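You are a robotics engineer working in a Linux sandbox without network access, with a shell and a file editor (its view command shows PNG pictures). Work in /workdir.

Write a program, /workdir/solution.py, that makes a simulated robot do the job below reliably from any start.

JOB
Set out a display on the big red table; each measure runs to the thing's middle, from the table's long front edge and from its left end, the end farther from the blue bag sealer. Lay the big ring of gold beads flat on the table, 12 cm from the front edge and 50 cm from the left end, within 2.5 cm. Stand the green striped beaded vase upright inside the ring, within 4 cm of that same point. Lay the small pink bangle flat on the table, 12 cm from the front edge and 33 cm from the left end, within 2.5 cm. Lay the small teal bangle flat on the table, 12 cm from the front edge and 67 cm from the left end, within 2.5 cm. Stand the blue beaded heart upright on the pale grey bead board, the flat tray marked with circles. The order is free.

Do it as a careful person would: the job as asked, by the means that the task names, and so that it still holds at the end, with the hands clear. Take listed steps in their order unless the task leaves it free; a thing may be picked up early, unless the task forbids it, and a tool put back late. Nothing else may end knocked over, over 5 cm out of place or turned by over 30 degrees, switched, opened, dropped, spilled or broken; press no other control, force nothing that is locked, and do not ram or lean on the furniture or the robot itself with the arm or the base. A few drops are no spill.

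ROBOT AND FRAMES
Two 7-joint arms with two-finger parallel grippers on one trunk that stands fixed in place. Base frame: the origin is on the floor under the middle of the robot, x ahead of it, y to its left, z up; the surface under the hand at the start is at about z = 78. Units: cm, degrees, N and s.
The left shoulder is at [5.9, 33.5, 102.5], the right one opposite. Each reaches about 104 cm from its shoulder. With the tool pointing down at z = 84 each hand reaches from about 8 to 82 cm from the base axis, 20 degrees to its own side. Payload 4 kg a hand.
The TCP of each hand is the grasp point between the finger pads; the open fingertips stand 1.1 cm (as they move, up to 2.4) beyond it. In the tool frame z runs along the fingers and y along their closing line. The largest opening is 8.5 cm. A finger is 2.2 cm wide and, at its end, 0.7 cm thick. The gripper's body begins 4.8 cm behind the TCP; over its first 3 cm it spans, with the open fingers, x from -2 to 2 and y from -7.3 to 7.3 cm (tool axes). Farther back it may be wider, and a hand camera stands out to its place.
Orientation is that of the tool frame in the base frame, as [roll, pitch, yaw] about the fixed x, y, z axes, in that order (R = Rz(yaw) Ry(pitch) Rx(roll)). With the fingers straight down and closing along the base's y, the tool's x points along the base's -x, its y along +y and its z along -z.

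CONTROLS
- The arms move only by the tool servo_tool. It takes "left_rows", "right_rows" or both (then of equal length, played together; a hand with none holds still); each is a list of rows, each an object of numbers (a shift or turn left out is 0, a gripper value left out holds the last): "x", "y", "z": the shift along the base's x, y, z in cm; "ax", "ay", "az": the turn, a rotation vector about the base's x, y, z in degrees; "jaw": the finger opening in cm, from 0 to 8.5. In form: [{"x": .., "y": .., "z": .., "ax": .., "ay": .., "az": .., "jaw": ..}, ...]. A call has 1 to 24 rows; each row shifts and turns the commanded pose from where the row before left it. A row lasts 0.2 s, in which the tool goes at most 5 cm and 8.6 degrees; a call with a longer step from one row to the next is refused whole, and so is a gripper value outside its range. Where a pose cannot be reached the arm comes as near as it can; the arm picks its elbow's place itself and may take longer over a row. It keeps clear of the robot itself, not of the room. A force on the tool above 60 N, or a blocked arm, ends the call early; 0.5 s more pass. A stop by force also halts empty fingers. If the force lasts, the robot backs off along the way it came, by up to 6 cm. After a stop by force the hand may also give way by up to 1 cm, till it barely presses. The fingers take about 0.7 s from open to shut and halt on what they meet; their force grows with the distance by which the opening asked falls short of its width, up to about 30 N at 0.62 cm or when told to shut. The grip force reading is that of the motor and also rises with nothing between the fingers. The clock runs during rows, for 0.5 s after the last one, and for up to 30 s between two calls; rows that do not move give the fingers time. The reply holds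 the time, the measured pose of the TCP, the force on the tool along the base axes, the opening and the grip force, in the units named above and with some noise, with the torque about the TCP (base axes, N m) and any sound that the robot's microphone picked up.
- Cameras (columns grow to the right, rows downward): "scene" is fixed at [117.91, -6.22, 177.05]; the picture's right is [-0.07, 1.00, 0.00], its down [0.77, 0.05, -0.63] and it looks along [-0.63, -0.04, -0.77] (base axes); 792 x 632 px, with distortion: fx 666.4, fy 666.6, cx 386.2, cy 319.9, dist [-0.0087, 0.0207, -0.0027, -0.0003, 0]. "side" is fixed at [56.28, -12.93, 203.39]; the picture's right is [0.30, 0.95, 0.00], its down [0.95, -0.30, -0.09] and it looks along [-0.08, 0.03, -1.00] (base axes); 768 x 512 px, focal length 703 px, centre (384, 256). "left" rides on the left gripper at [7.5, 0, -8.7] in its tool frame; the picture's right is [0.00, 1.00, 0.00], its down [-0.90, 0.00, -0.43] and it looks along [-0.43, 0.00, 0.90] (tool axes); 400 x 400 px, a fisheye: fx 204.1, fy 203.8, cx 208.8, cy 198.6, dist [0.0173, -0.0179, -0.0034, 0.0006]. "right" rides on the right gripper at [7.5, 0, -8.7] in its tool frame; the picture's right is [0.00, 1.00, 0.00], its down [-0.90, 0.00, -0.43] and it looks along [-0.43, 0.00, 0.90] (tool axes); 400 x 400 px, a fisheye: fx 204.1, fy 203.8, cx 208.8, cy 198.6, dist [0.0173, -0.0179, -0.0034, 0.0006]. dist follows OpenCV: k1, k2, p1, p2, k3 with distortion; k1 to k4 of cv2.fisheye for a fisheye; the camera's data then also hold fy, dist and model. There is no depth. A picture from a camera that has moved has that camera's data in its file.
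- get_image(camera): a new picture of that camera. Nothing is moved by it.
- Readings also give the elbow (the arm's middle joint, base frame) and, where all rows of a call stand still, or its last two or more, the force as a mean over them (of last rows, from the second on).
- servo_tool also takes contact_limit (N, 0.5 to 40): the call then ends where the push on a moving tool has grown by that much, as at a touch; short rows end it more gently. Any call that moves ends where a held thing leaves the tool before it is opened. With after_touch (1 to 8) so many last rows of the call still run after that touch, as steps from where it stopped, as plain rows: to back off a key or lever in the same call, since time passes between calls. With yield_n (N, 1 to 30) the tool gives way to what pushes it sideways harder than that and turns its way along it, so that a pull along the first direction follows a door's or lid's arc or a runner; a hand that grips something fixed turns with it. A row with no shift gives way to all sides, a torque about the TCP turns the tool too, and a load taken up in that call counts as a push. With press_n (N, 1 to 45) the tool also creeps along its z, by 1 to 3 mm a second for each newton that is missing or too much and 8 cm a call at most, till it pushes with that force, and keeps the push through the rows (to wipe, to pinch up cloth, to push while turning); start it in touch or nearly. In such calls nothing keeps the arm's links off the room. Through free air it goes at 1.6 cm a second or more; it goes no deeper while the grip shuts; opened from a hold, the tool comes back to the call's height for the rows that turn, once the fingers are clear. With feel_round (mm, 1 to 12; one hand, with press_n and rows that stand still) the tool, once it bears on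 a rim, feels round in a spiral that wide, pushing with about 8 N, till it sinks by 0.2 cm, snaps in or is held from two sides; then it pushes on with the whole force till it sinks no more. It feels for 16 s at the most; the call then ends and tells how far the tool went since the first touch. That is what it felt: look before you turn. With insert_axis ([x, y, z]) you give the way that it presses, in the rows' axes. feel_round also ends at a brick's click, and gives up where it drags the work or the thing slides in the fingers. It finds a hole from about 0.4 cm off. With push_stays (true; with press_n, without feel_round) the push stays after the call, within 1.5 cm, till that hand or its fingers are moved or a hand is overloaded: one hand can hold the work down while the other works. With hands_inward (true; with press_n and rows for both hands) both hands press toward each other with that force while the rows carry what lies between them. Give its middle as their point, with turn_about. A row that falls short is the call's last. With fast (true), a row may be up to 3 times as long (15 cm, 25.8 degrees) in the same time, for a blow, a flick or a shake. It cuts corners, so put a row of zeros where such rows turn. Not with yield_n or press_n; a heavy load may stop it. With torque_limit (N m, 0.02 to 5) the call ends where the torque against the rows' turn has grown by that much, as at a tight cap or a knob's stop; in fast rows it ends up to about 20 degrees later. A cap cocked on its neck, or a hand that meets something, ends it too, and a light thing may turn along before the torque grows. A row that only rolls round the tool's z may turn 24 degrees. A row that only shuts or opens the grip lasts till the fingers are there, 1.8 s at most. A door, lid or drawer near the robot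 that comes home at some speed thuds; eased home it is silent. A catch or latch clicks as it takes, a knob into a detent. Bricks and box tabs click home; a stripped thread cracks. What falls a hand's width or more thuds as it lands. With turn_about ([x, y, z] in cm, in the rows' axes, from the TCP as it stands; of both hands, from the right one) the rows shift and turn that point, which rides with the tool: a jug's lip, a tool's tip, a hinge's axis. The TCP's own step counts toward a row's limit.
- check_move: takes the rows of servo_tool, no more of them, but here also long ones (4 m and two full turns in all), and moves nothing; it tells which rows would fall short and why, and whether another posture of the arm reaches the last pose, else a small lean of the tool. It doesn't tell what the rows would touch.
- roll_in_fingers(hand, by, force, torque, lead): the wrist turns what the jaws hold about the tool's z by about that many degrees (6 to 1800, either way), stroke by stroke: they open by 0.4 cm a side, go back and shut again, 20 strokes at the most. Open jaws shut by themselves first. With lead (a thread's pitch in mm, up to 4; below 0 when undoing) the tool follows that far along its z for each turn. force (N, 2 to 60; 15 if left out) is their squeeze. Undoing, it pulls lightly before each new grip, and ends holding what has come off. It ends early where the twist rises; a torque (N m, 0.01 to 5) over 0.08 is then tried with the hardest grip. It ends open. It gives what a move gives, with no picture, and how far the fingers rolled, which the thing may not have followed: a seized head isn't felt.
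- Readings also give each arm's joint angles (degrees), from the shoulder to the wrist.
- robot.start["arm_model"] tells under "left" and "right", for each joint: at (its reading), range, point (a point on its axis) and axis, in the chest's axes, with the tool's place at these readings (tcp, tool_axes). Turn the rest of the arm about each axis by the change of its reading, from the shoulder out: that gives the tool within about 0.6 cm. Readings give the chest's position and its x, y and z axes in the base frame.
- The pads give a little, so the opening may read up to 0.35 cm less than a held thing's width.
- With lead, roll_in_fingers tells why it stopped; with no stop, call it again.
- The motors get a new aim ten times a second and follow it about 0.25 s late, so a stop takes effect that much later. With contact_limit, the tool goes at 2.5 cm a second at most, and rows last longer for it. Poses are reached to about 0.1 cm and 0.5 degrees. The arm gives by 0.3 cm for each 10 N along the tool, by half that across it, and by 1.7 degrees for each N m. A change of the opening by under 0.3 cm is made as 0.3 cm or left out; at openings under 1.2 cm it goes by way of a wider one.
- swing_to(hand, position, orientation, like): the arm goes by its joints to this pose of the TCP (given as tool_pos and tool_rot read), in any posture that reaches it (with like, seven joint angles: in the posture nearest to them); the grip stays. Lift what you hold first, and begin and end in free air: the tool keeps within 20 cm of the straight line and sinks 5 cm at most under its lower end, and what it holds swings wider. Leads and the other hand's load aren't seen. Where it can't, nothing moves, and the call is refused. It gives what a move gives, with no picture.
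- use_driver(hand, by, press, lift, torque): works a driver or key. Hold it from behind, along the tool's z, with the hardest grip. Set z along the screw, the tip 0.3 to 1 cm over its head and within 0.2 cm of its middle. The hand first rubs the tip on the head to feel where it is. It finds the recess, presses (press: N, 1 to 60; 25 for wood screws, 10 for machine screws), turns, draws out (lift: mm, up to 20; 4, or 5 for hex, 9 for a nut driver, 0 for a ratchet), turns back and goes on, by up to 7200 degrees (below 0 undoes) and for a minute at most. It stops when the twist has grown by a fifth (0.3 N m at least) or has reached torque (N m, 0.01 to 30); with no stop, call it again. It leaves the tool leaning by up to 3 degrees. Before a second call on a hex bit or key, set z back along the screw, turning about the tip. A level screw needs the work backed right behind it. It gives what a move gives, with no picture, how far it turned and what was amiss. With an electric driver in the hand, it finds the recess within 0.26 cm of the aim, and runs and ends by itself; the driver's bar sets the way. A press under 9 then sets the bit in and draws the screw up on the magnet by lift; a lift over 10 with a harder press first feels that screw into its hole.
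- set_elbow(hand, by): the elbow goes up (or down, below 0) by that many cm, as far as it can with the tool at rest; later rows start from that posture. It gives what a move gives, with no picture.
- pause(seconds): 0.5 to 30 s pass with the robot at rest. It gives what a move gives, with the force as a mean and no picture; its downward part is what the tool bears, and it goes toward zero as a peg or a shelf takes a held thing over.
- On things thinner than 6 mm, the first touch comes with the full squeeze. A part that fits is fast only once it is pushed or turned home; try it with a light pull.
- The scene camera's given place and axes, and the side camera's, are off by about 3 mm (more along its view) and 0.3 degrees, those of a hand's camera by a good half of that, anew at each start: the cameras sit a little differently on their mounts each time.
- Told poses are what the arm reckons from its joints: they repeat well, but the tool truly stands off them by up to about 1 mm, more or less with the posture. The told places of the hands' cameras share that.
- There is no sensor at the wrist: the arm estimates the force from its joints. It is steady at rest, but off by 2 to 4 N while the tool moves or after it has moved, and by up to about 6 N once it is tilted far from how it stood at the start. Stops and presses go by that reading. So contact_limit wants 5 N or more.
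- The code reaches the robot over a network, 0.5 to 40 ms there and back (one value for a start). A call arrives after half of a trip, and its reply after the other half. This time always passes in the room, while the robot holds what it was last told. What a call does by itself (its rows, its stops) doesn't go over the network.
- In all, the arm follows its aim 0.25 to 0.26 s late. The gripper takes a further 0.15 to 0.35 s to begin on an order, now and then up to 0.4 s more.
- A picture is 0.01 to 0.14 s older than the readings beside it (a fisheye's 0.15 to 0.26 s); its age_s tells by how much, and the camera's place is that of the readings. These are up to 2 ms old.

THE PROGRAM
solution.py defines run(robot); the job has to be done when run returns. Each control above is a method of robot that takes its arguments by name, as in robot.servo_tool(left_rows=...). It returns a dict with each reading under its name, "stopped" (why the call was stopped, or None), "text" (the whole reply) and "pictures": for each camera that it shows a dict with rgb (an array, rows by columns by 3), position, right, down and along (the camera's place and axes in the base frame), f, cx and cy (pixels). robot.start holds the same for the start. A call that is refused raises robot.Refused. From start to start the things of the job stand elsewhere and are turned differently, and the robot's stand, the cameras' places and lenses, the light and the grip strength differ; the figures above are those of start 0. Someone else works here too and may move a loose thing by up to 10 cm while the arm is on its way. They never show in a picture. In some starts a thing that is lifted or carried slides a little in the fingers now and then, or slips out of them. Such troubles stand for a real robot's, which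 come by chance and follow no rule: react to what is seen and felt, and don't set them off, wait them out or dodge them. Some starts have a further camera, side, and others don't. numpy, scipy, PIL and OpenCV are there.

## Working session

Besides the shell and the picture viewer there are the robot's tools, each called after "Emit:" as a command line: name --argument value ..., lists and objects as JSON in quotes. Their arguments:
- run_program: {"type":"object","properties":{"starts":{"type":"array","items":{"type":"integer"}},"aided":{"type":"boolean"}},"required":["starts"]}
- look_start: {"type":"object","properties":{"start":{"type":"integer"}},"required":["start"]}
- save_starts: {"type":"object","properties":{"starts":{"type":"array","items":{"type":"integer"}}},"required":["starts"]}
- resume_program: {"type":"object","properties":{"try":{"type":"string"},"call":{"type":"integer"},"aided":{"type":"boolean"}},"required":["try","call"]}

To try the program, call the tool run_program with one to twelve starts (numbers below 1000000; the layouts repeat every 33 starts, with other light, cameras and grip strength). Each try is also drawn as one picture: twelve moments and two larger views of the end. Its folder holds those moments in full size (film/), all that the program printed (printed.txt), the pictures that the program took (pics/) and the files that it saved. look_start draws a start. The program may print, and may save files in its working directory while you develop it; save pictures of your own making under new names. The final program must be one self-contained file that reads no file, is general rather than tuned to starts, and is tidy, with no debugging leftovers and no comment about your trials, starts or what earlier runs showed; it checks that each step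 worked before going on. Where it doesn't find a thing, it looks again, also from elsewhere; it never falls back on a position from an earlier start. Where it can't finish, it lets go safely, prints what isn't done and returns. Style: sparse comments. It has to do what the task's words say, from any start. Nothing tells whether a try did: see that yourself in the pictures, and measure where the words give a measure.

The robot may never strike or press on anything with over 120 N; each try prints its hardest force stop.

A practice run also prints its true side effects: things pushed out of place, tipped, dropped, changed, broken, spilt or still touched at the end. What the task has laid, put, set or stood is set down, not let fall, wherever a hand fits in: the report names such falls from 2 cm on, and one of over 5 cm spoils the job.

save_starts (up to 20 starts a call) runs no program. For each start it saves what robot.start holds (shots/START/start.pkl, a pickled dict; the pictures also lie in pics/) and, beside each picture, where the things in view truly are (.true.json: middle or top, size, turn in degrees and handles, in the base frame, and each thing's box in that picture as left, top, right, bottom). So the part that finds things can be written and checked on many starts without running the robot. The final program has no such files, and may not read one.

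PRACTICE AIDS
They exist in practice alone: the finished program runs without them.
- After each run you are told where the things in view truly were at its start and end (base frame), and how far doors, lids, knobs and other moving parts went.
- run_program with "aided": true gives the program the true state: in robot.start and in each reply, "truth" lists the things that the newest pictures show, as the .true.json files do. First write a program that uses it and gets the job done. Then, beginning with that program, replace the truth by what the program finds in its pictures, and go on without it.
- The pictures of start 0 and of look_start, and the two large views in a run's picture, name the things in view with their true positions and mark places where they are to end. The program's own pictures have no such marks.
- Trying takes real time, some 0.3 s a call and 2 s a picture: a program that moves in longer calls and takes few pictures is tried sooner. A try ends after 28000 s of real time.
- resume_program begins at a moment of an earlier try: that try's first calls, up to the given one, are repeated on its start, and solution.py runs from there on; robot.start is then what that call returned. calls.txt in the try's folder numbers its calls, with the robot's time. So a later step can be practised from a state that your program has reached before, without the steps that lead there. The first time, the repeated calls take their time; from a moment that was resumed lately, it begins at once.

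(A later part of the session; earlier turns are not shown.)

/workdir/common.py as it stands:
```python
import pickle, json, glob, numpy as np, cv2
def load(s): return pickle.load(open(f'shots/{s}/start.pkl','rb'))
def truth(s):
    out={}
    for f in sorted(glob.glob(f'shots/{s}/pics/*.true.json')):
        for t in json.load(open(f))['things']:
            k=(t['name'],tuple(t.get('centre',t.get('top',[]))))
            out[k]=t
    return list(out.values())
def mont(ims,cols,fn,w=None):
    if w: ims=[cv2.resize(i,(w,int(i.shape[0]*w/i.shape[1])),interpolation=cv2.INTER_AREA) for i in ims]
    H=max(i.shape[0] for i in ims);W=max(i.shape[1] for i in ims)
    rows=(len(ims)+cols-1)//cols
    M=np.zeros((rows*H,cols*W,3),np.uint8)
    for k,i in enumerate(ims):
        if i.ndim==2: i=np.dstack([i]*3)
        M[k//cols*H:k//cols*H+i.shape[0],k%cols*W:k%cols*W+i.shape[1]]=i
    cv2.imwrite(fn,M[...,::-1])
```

View /workdir/v/sc0.png

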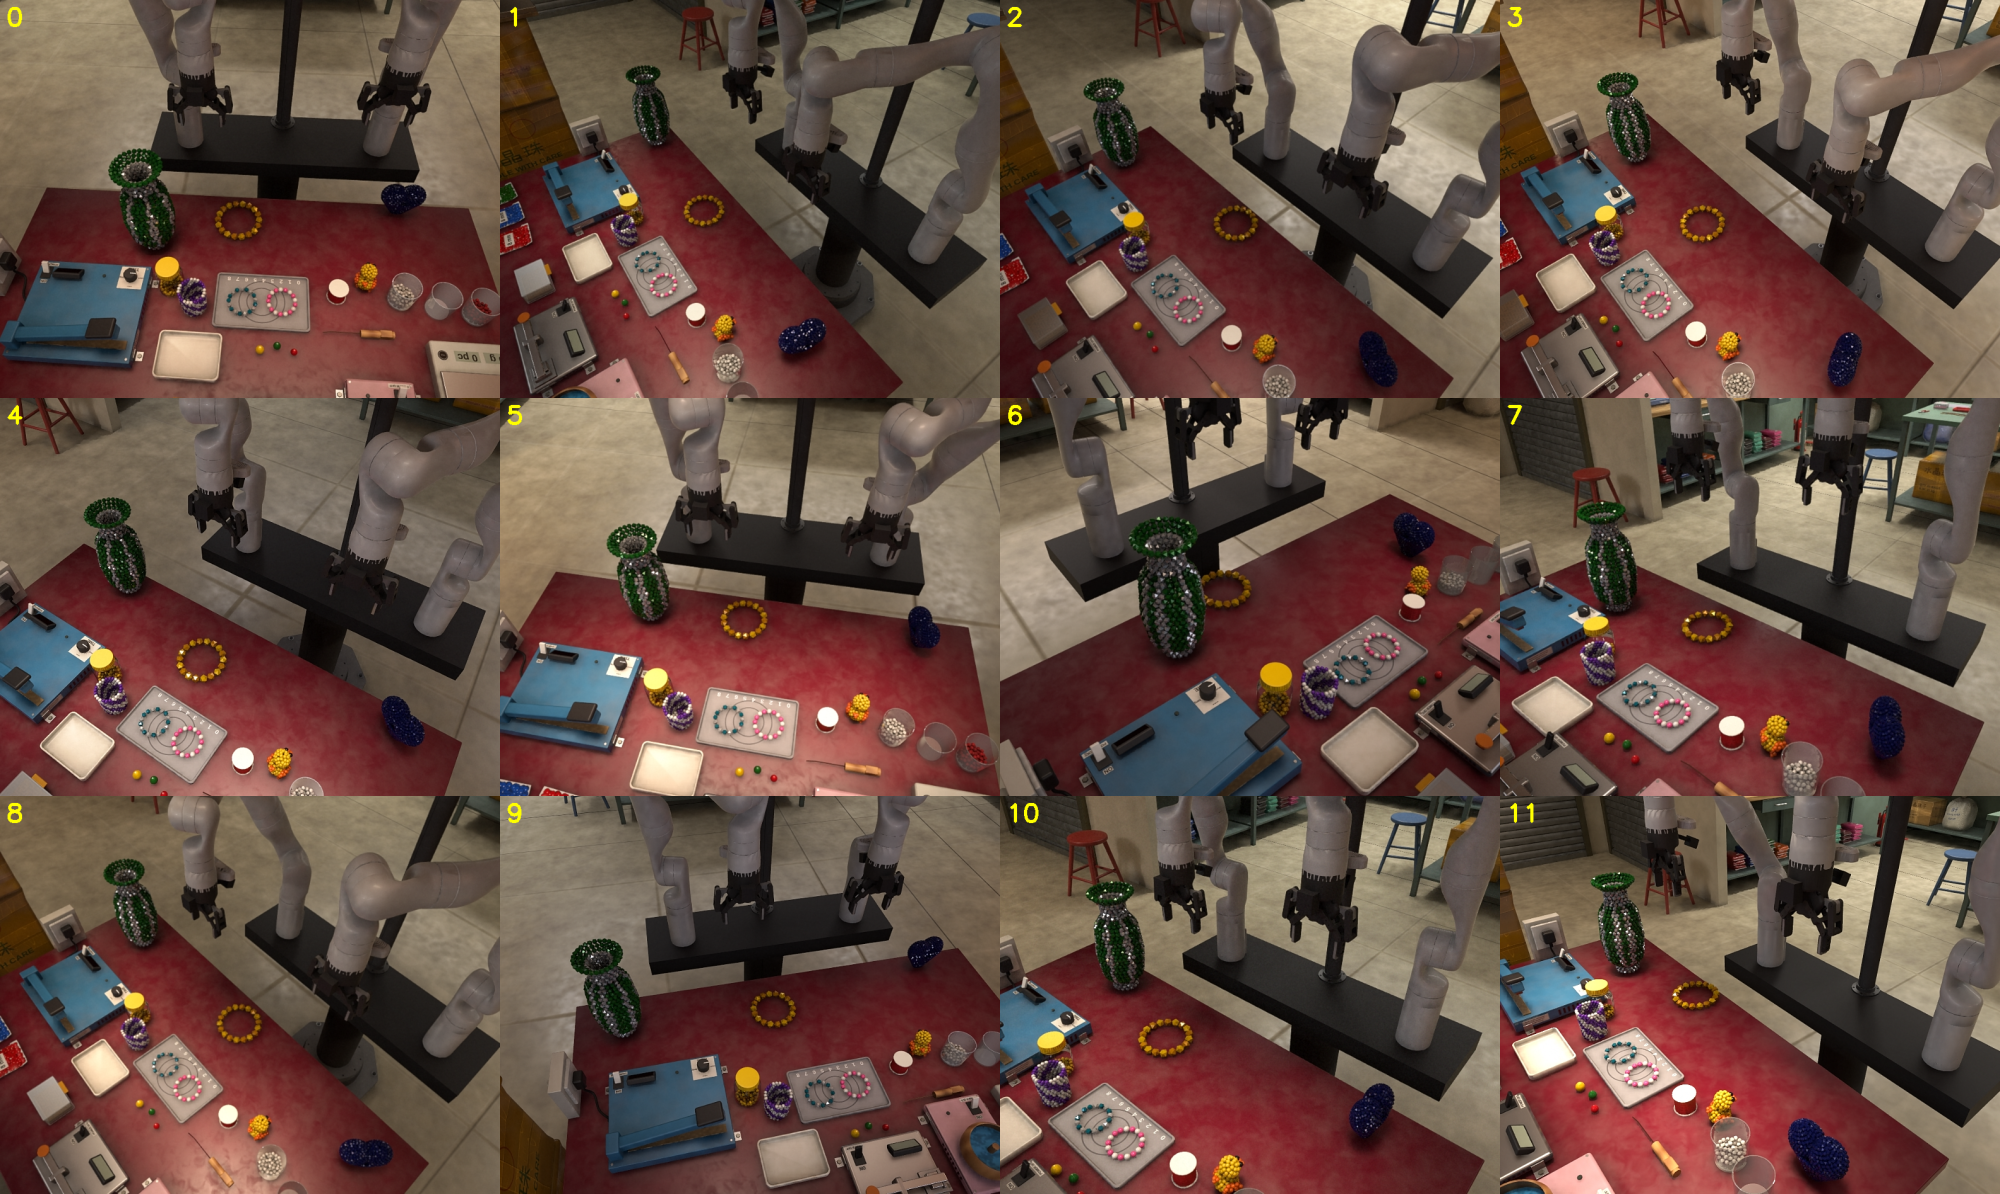

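```bash
cd /workdir; python3 -c "
from common import *
for s in range(40):
    T=truth(s); d=load(s)
    o=f'{s:2d} {int(\"side\" in d[\"pictures\"])} '
    g=lambda n:[t for t in T if t['name']==n]
    for n,k in (('threading table front edge','top'),('bead board','top'),('bead ring','centre'),('striped beaded vase','centre'),('beaded heart','centre'),('bead bangle','centre')):
        for t in g(n):
            if k in t: o+=f'{n.split()[-1][:5]}({t[k][0]:.1f},{t[k][1]:.1f}'+(f',{t[\"yaw\"]:.0f}' if n in('beaded heart',) or (k=='top' and t['yaw']!=-90) else '')+') '
    print(o, d['chest position'])
names={}
for s in range(40):
    for t in truth(s): names.setdefault(t['name'],[]).append((s,t.get('centre',t.get('top')),t.get('size')))
for n,v in names.items(): print(n,len(v),v[0])
"
python3 - <<'E'
import sys; sys.path.insert(0,'/workdir')
from common import *
for n in ['beaded pen pot','beaded duck','thread spool','screw-top jar','bead cup']:
  o=[]
  for s in range(33):
    T=truth(s); b=[t for t in T if t['name']=='bead board' and 'top' in t]
    if not b: continue
    b=b[0]['top']
    for t in T:
        if t['name']==n: o.append((round(t['centre'][0]-b[0],1),round(t['centre'][1]-b[1],1)))
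  print(n,sorted(set(o)))
E
```

```text
 0 1 edge(47.5,-9.0) board(69.8,-5.0) ring(44.6,-12.8) vase(52.4,-35.6) heart(37.9,33.9,-90) bangl(69.8,0.0) bangl(70.3,-10.0)  [0.0, -0.0, 102.48]
 1 1 edge(57.5,-9.0) board(81.4,-5.0) ring(57.3,-18.7) vase(53.6,-64.4) heart(60.6,35.5,169) bangl(81.4,0.0) bangl(81.9,-10.0)  [0.01, 0.0, 102.48]
 2 1 edge(47.5,-9.0) board(71.6,-5.0) ring(43.0,-13.7) vase(53.2,-63.0) heart(48.4,41.4,62) bangl(71.6,0.0) bangl(72.1,-10.0)  [-0.02, -0.01, 102.47]
 3 1 edge(52.5,-14.0) board(82.8,-10.0) ring(57.2,-19.0) vase(56.3,-59.7) heart(58.8,37.2,23) bangl(82.8,-5.0) bangl(83.3,-15.0)  [0.01, -0.0, 102.48]
 4 1 edge(52.5,-14.0) board(76.6,-10.0) ring(56.1,-16.0) vase(45.9,-51.9) heart(46.9,36.1,-123) bangl(76.6,-5.0) bangl(77.1,-15.0)  [0.01, -0.0, 102.47]
 5 1 edge(47.5,-9.0) board(75.0,-3.0) ring(44.2,-9.6) vase(45.5,-37.6) heart(43.0,40.0,-162) bangl(75.0,2.0) bangl(75.5,-8.0)  [-0.0, -0.01, 102.47]
 6 1 edge(52.5,-14.0) board(82.9,-10.0) ring(45.8,-20.5) vase(54.7,-39.5) heart(64.3,28.3,175) bangl(82.9,-5.0) bangl(83.4,-15.0)  [-0.01, -0.01, 102.47]
 7 1 edge(47.5,-9.0) board(75.0,-1.3) ring(47.1,-12.1) vase(55.1,-40.2) heart(56.0,42.1,-151) bangl(75.0,3.7) bangl(75.5,-6.3)  [0.0, 0.02, 102.48]
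 8 1 edge(52.5,-14.0) board(73.9,-10.0) ring(49.2,-11.6) vase(51.5,-61.6) heart(52.9,38.6,-44) bangl(73.9,-5.0) bangl(74.4,-15.0)  [-0.01, -0.01, 102.49]
 9 1 edge(47.5,-4.0) board(78.5,0.0) ring(49.1,-9.8) vase(46.5,-54.5) heart(40.2,42.9,101) bangl(78.5,5.0) bangl(79.0,-5.0)  [0.0, 0.01, 102.49]
10 1 edge(47.5,-4.0) board(79.5,0.0) ring(52.5,-13.2) vase(43.6,-40.9) heart(44.5,39.9,180) bangl(79.5,5.0) bangl(80.0,-5.0)  [-0.01, -0.0, 102.47]
11 1 edge(47.5,-14.0) board(70.4,-10.0) ring(42.3,-25.0) vase(50.3,-53.1) heart(57.6,37.1,-89) bangl(70.4,-5.0) bangl(70.9,-15.0)  [0.01, 0.0, 102.47]
12 1 edge(47.5,-9.0) board(79.4,-5.0) ring(58.3,-8.1) vase(46.5,-48.0) heart(47.2,40.4,148) bangl(79.4,0.0) bangl(79.9,-10.0)  [-0.0, -0.01, 102.49]
13 1 edge(52.5,-14.0) board(80.0,-7.2) ring(54.0,-22.5) vase(49.9,-49.4) heart(58.9,38.5,-141) bangl(80.0,-2.2) bangl(80.5,-12.2)  [0.01, -0.01, 102.49]
14 1 edge(52.5,-4.0) board(75.2,0.0) ring(58.0,-15.9) vase(52.4,-57.7) heart(47.0,43.8,179) bangl(75.2,5.0) bangl(75.7,-5.0)  [-0.02, -0.0, 102.5]
15 1 edge(47.5,-9.0) board(72.3,-5.0) ring(54.0,-7.7) vase(42.8,-58.8) heart(58.7,46.3,136) bangl(72.3,0.0) bangl(72.8,-10.0)  [0.0, -0.01, 102.49]
16 1 edge(52.5,-9.0) board(76.5,-5.0) ring(52.8,-13.2) vase(51.4,-51.8) heart(56.3,43.8,-176) bangl(76.5,0.0) bangl(77.0,-10.0)  [-0.0, 0.01, 102.49]
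17 1 edge(52.5,-14.0) board(77.2,-10.0) ring(48.6,-14.1) vase(52.4,-68.0) heart(47.3,32.9,-126) bangl(77.2,-5.0) bangl(77.7,-15.0)  [-0.01, -0.0, 102.48]
18 1 edge(47.5,-9.0) board(77.4,-5.0) ring(43.6,-22.4) vase(51.3,-49.9) heart(59.1,42.0,-27) bangl(77.4,0.0) bangl(77.9,-10.0)  [-0.01, 0.01, 102.47]
19 1 edge(47.5,-9.0) board(75.0,-1.0) ring(42.8,-20.2) vase(58.3,-40.4) heart(54.2,35.2,-146) bangl(75.0,4.0) bangl(75.5,-6.0)  [-0.0, 0.0, 102.5]
20 1 edge(52.5,-9.0) board(80.0,-2.9) ring(62.0,-14.8) vase(55.4,-56.5) heart(58.0,35.3,-77) bangl(80.0,2.1) bangl(80.5,-7.9)  [0.0, -0.01, 102.48]
21 1 edge(47.5,-9.0) board(69.9,-5.0) ring(46.1,-10.9) vase(53.8,-57.2) heart(45.2,44.9,-86) bangl(69.9,0.0) bangl(70.4,-10.0)  [0.01, 0.01, 102.49]
22 1 edge(47.5,-14.0) board(70.4,-10.0) ring(50.0,-28.4) vase(50.1,-70.8) heart(56.5,41.4,146) bangl(70.4,-5.0) bangl(70.9,-15.0)  [-0.02, -0.01, 102.47]
23 1 edge(47.5,-14.0) board(78.2,-10.0) ring(57.0,-30.8) vase(56.4,-59.6) heart(58.7,39.5,-32) bangl(78.2,-5.0) bangl(78.7,-15.0)  [0.0, 0.01, 102.48]
24 1 edge(57.5,-9.0) board(80.8,-5.0) ring(55.1,-20.1) vase(62.1,-53.3) heart(50.9,37.2,125) bangl(80.8,0.0) bangl(81.3,-10.0)  [0.01, 0.0, 102.5]
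25 1 edge(47.5,-9.0) board(79.3,-5.0) ring(55.6,-17.8) vase(46.2,-42.5) heart(46.1,37.3,-51) bangl(79.3,0.0) bangl(79.8,-10.0)  [0.01, 0.02, 102.48]
26 1 edge(47.5,-9.0) board(79.6,-5.0) ring(53.5,-20.1) vase(49.6,-39.7) heart(42.5,39.9,-125) bangl(79.6,0.0) bangl(80.1,-10.0)  [0.03, 0.0, 102.5]
27 1 edge(52.5,-14.0) board(77.6,-10.0) ring(47.3,-17.5) vase(62.4,-49.6) heart(49.3,29.5,-168) bangl(77.6,-5.0) bangl(78.1,-15.0)  [0.01, 0.0, 102.48]
28 1 edge(52.5,-14.0) board(76.1,-10.0) ring(47.7,-24.0) vase(60.1,-58.8) heart(44.0,39.0,-85) bangl(76.1,-5.0) bangl(76.6,-15.0)  [0.01, -0.0, 102.48]
29 1 edge(47.5,-9.0) board(75.0,-1.5) ring(43.2,-20.2) vase(54.6,-58.0) heart(47.8,36.4,-49) bangl(75.0,3.5) bangl(75.5,-6.5)  [-0.0, 0.01, 102.47]
30 1 edge(52.5,-9.0) board(76.9,-5.0) ring(46.9,-22.3) vase(46.0,-49.8) heart(53.4,35.8,-21) bangl(76.9,0.0) bangl(77.4,-10.0)  [0.01, -0.0, 102.48]
31 1 edge(47.5,-9.0) board(78.2,-5.0) ring(48.2,-7.8) vase(53.8,-61.2) heart(54.1,46.5,174) bangl(78.2,0.0) bangl(78.7,-10.0)  [-0.0, -0.01, 102.49]
32 1 edge(52.5,-9.0) board(75.9,-5.0) ring(55.2,-13.9) vase(45.7,-41.6) heart(51.8,42.5,155) bangl(75.9,0.0) bangl(76.4,-10.0)  [-0.0, 0.01, 102.48]
33 1 edge(47.5,-9.0) board(69.8,-5.0) ring(44.6,-12.8) vase(52.4,-35.6) heart(37.9,33.9,-90) bangl(69.8,0.0) bangl(70.3,-10.0)  [-0.02, -0.01, 102.48]
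34 1 edge(57.5,-9.0) board(81.4,-5.0) ring(57.3,-18.7) vase(53.6,-64.4) heart(60.6,35.5,169) bangl(81.4,0.0) bangl(81.9,-10.0)  [0.01, -0.0, 102.5]
35 1 edge(47.5,-9.0) board(71.6,-5.0) ring(43.0,-13.7) vase(53.2,-63.0) heart(48.4,41.4,62) bangl(71.6,0.0) bangl(72.1,-10.0)  [-0.01, 0.0, 102.48]
36 1 edge(52.5,-14.0) board(82.8,-10.0) ring(57.2,-19.0) vase(56.3,-59.7) heart(58.8,37.2,23) bangl(82.8,-5.0) bangl(83.3,-15.0)  [0.0, -0.01, 102.48]
37 1 edge(52.5,-14.0) board(76.6,-10.0) ring(56.1,-16.0) vase(45.9,-51.9) heart(46.9,36.1,-123) bangl(76.6,-5.0) bangl(77.1,-15.0)  [-0.01, 0.01, 102.47]
38 1 edge(47.5,-9.0) board(75.0,-3.0) ring(44.2,-9.6) vase(45.5,-37.6) heart(43.0,40.0,-162) bangl(75.0,2.0) bangl(75.5,-8.0)  [0.02, -0.01, 102.48]
39 1 edge(52.5,-14.0) board(82.9,-10.0) ring(45.8,-20.5) vase(54.7,-39.5) heart(64.3,28.3,175) bangl(82.9,-5.0) bangl(83.4,-15.0)  [0.01, 0.02, 102.48]
bead ring 40 (0, [44.6, -12.8, 79.0], [14.0, 13.8, 2.0])
threading table front edge 40 (0, [47.5, -9.0, 78.0], [112.0, 22.0])
striped beaded vase 40 (0, [52.4, -35.6, 93.4], [13.6, 13.6, 30.7])
bead bangle 80 (0, [69.8, 0.0, 79.1], [7.9, 8.0, 1.2])
beaded heart 40 (0, [37.9, 33.9, 83.4], [11.8, 5.4, 10.9])
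bead board 41 (0, [69.8, -5.0, 78.5], [20.0, 12.0])
jar lid 30 (0, [66.8, -28.5, 87.4], [5.8, 5.7, 1.5])
beaded duck 34 (0, [62.7, 21.5, 81.7], [5.0, 5.9, 7.4])
screw-top jar 21 (0, [66.8, -28.5, 82.9], [6.8, 6.8, 9.8])
bag sealer time dial 23 (0, [67.1, -38.5, 83.2], None)
bead cup 16 (0, [66.8, 30.0, 81.8], [7.2, 7.0, 7.5])
beaded pen pot 16 (0, [71.8, -22.0, 82.3], [7.0, 7.0, 8.5])
thread spool 18 (0, [66.8, 14.0, 80.2], [5.0, 4.9, 4.5])
beaded pen pot [(2.0, -17.0)]
beaded duck [(-7.1, 26.5), (-7.1, 26.6)]
thread spool [(-3.0, 19.0)]
screw-top jar [(-3.0, -23.5)]
bead cup [(-3.0, 35.0), (-1.0, 44.0)]
```

View /workdir/v/sc12.png

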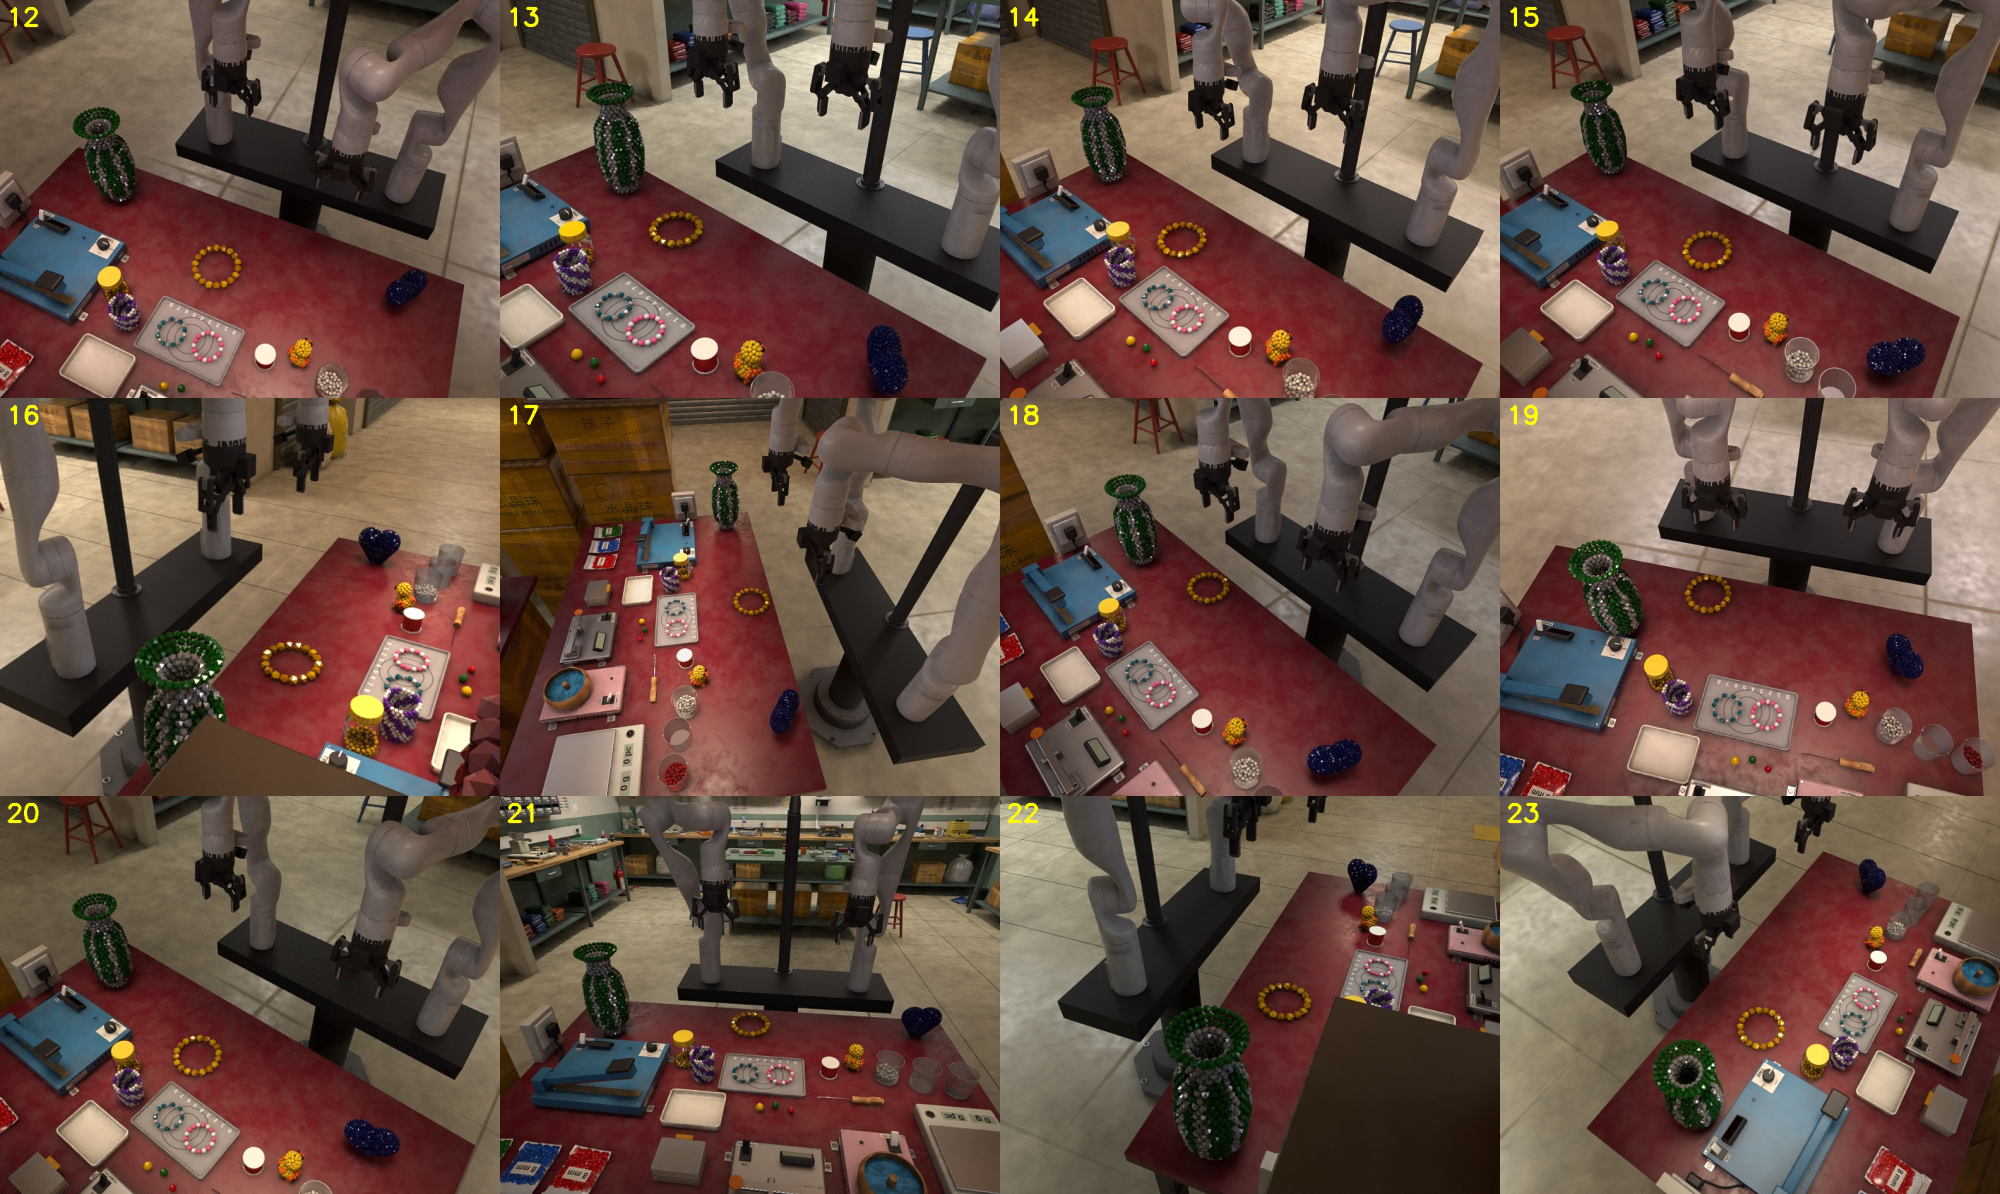

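View /workdir/v/sc24.png

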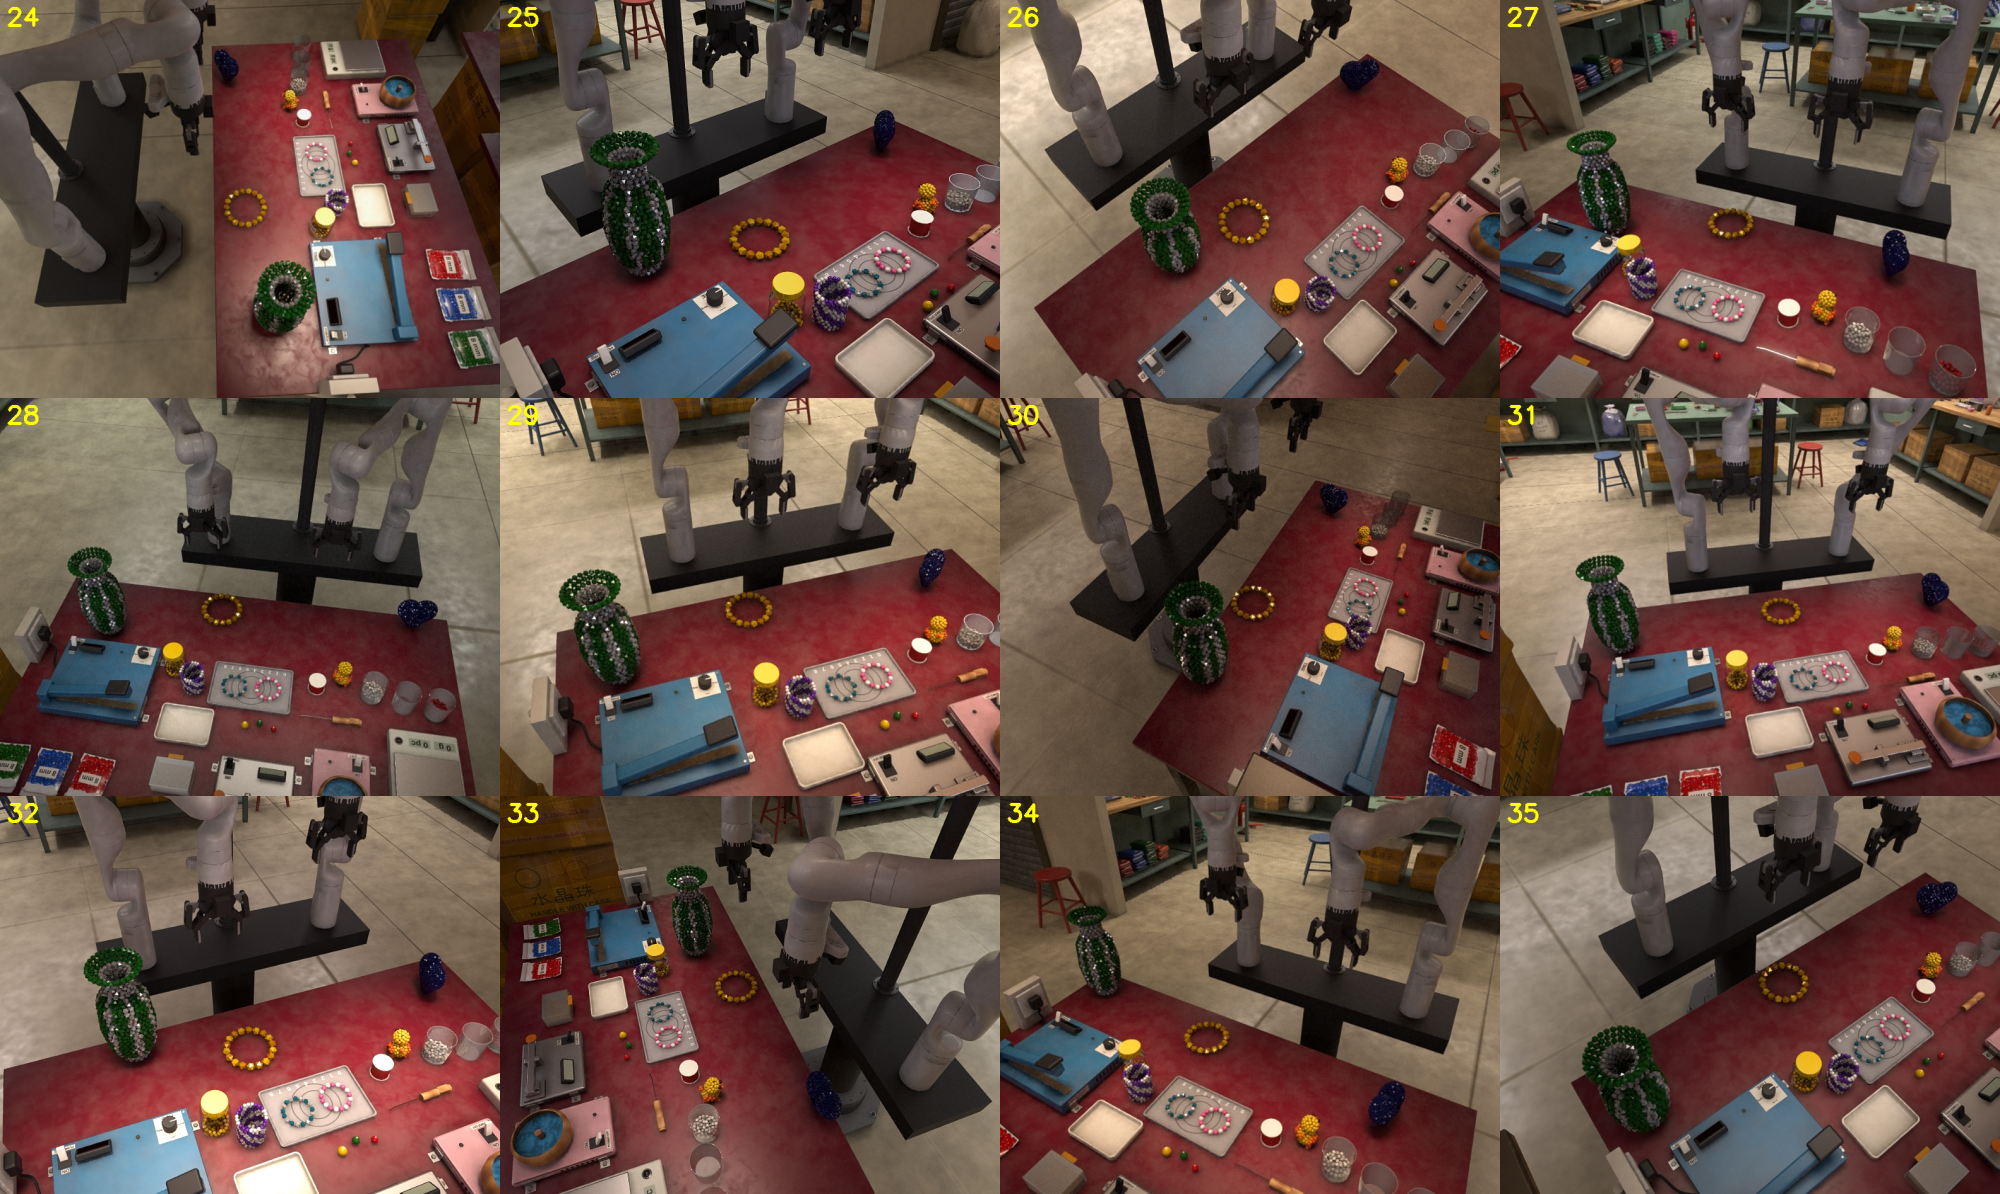

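```bash
cd /workdir; python3 -c "
from common import *
ims=[]
for s in range(0,20):
    im=load(s)['pictures']['side']['rgb'].copy(); cv2.putText(im,str(s),(10,40),0,1.3,(255,255,0),3); ims.append(im)
mont(ims,4,f'v/sd.png',480)
ims=[]
def crop(s,cam,name,m=12):
    im=load(s)['pictures'][cam]['rgb']
    for t in json.load(open(f'shots/{s}/pics/000_{cam}.true.json'))['things']:
        if t['name']==name:
            l,tp,r,b=t['box']; c=((l+r)//2,(tp+b)//2); h=max(r-l,b-tp)//2+m
            x=cv2.getRectSubPix(im,(2*h,2*h),(float(c[0]),float(c[1])))
            x=(255*(x/255.)**0.7).astype(np.uint8)
            return cv2.resize(x,(480,480),interpolation=cv2.INTER_CUBIC)
ims=[crop(25,'scene','striped beaded vase'),crop(21,'scene','striped beaded vase'),crop(13,'scene','striped beaded vase'),crop(0,'side','striped beaded vase'),
crop(21,'scene','beaded heart'),crop(16,'scene','beaded heart'),crop(11,'scene','beaded heart'),crop(29,'scene','beaded heart'),
crop(0,'side','bead ring'),crop(16,'scene','bead ring'),crop(13,'scene','bead bangle',50),crop(0,'side','bead bangle',50)]
mont(ims,4,'v/obj.png')
"
```

```text
(no output)
```

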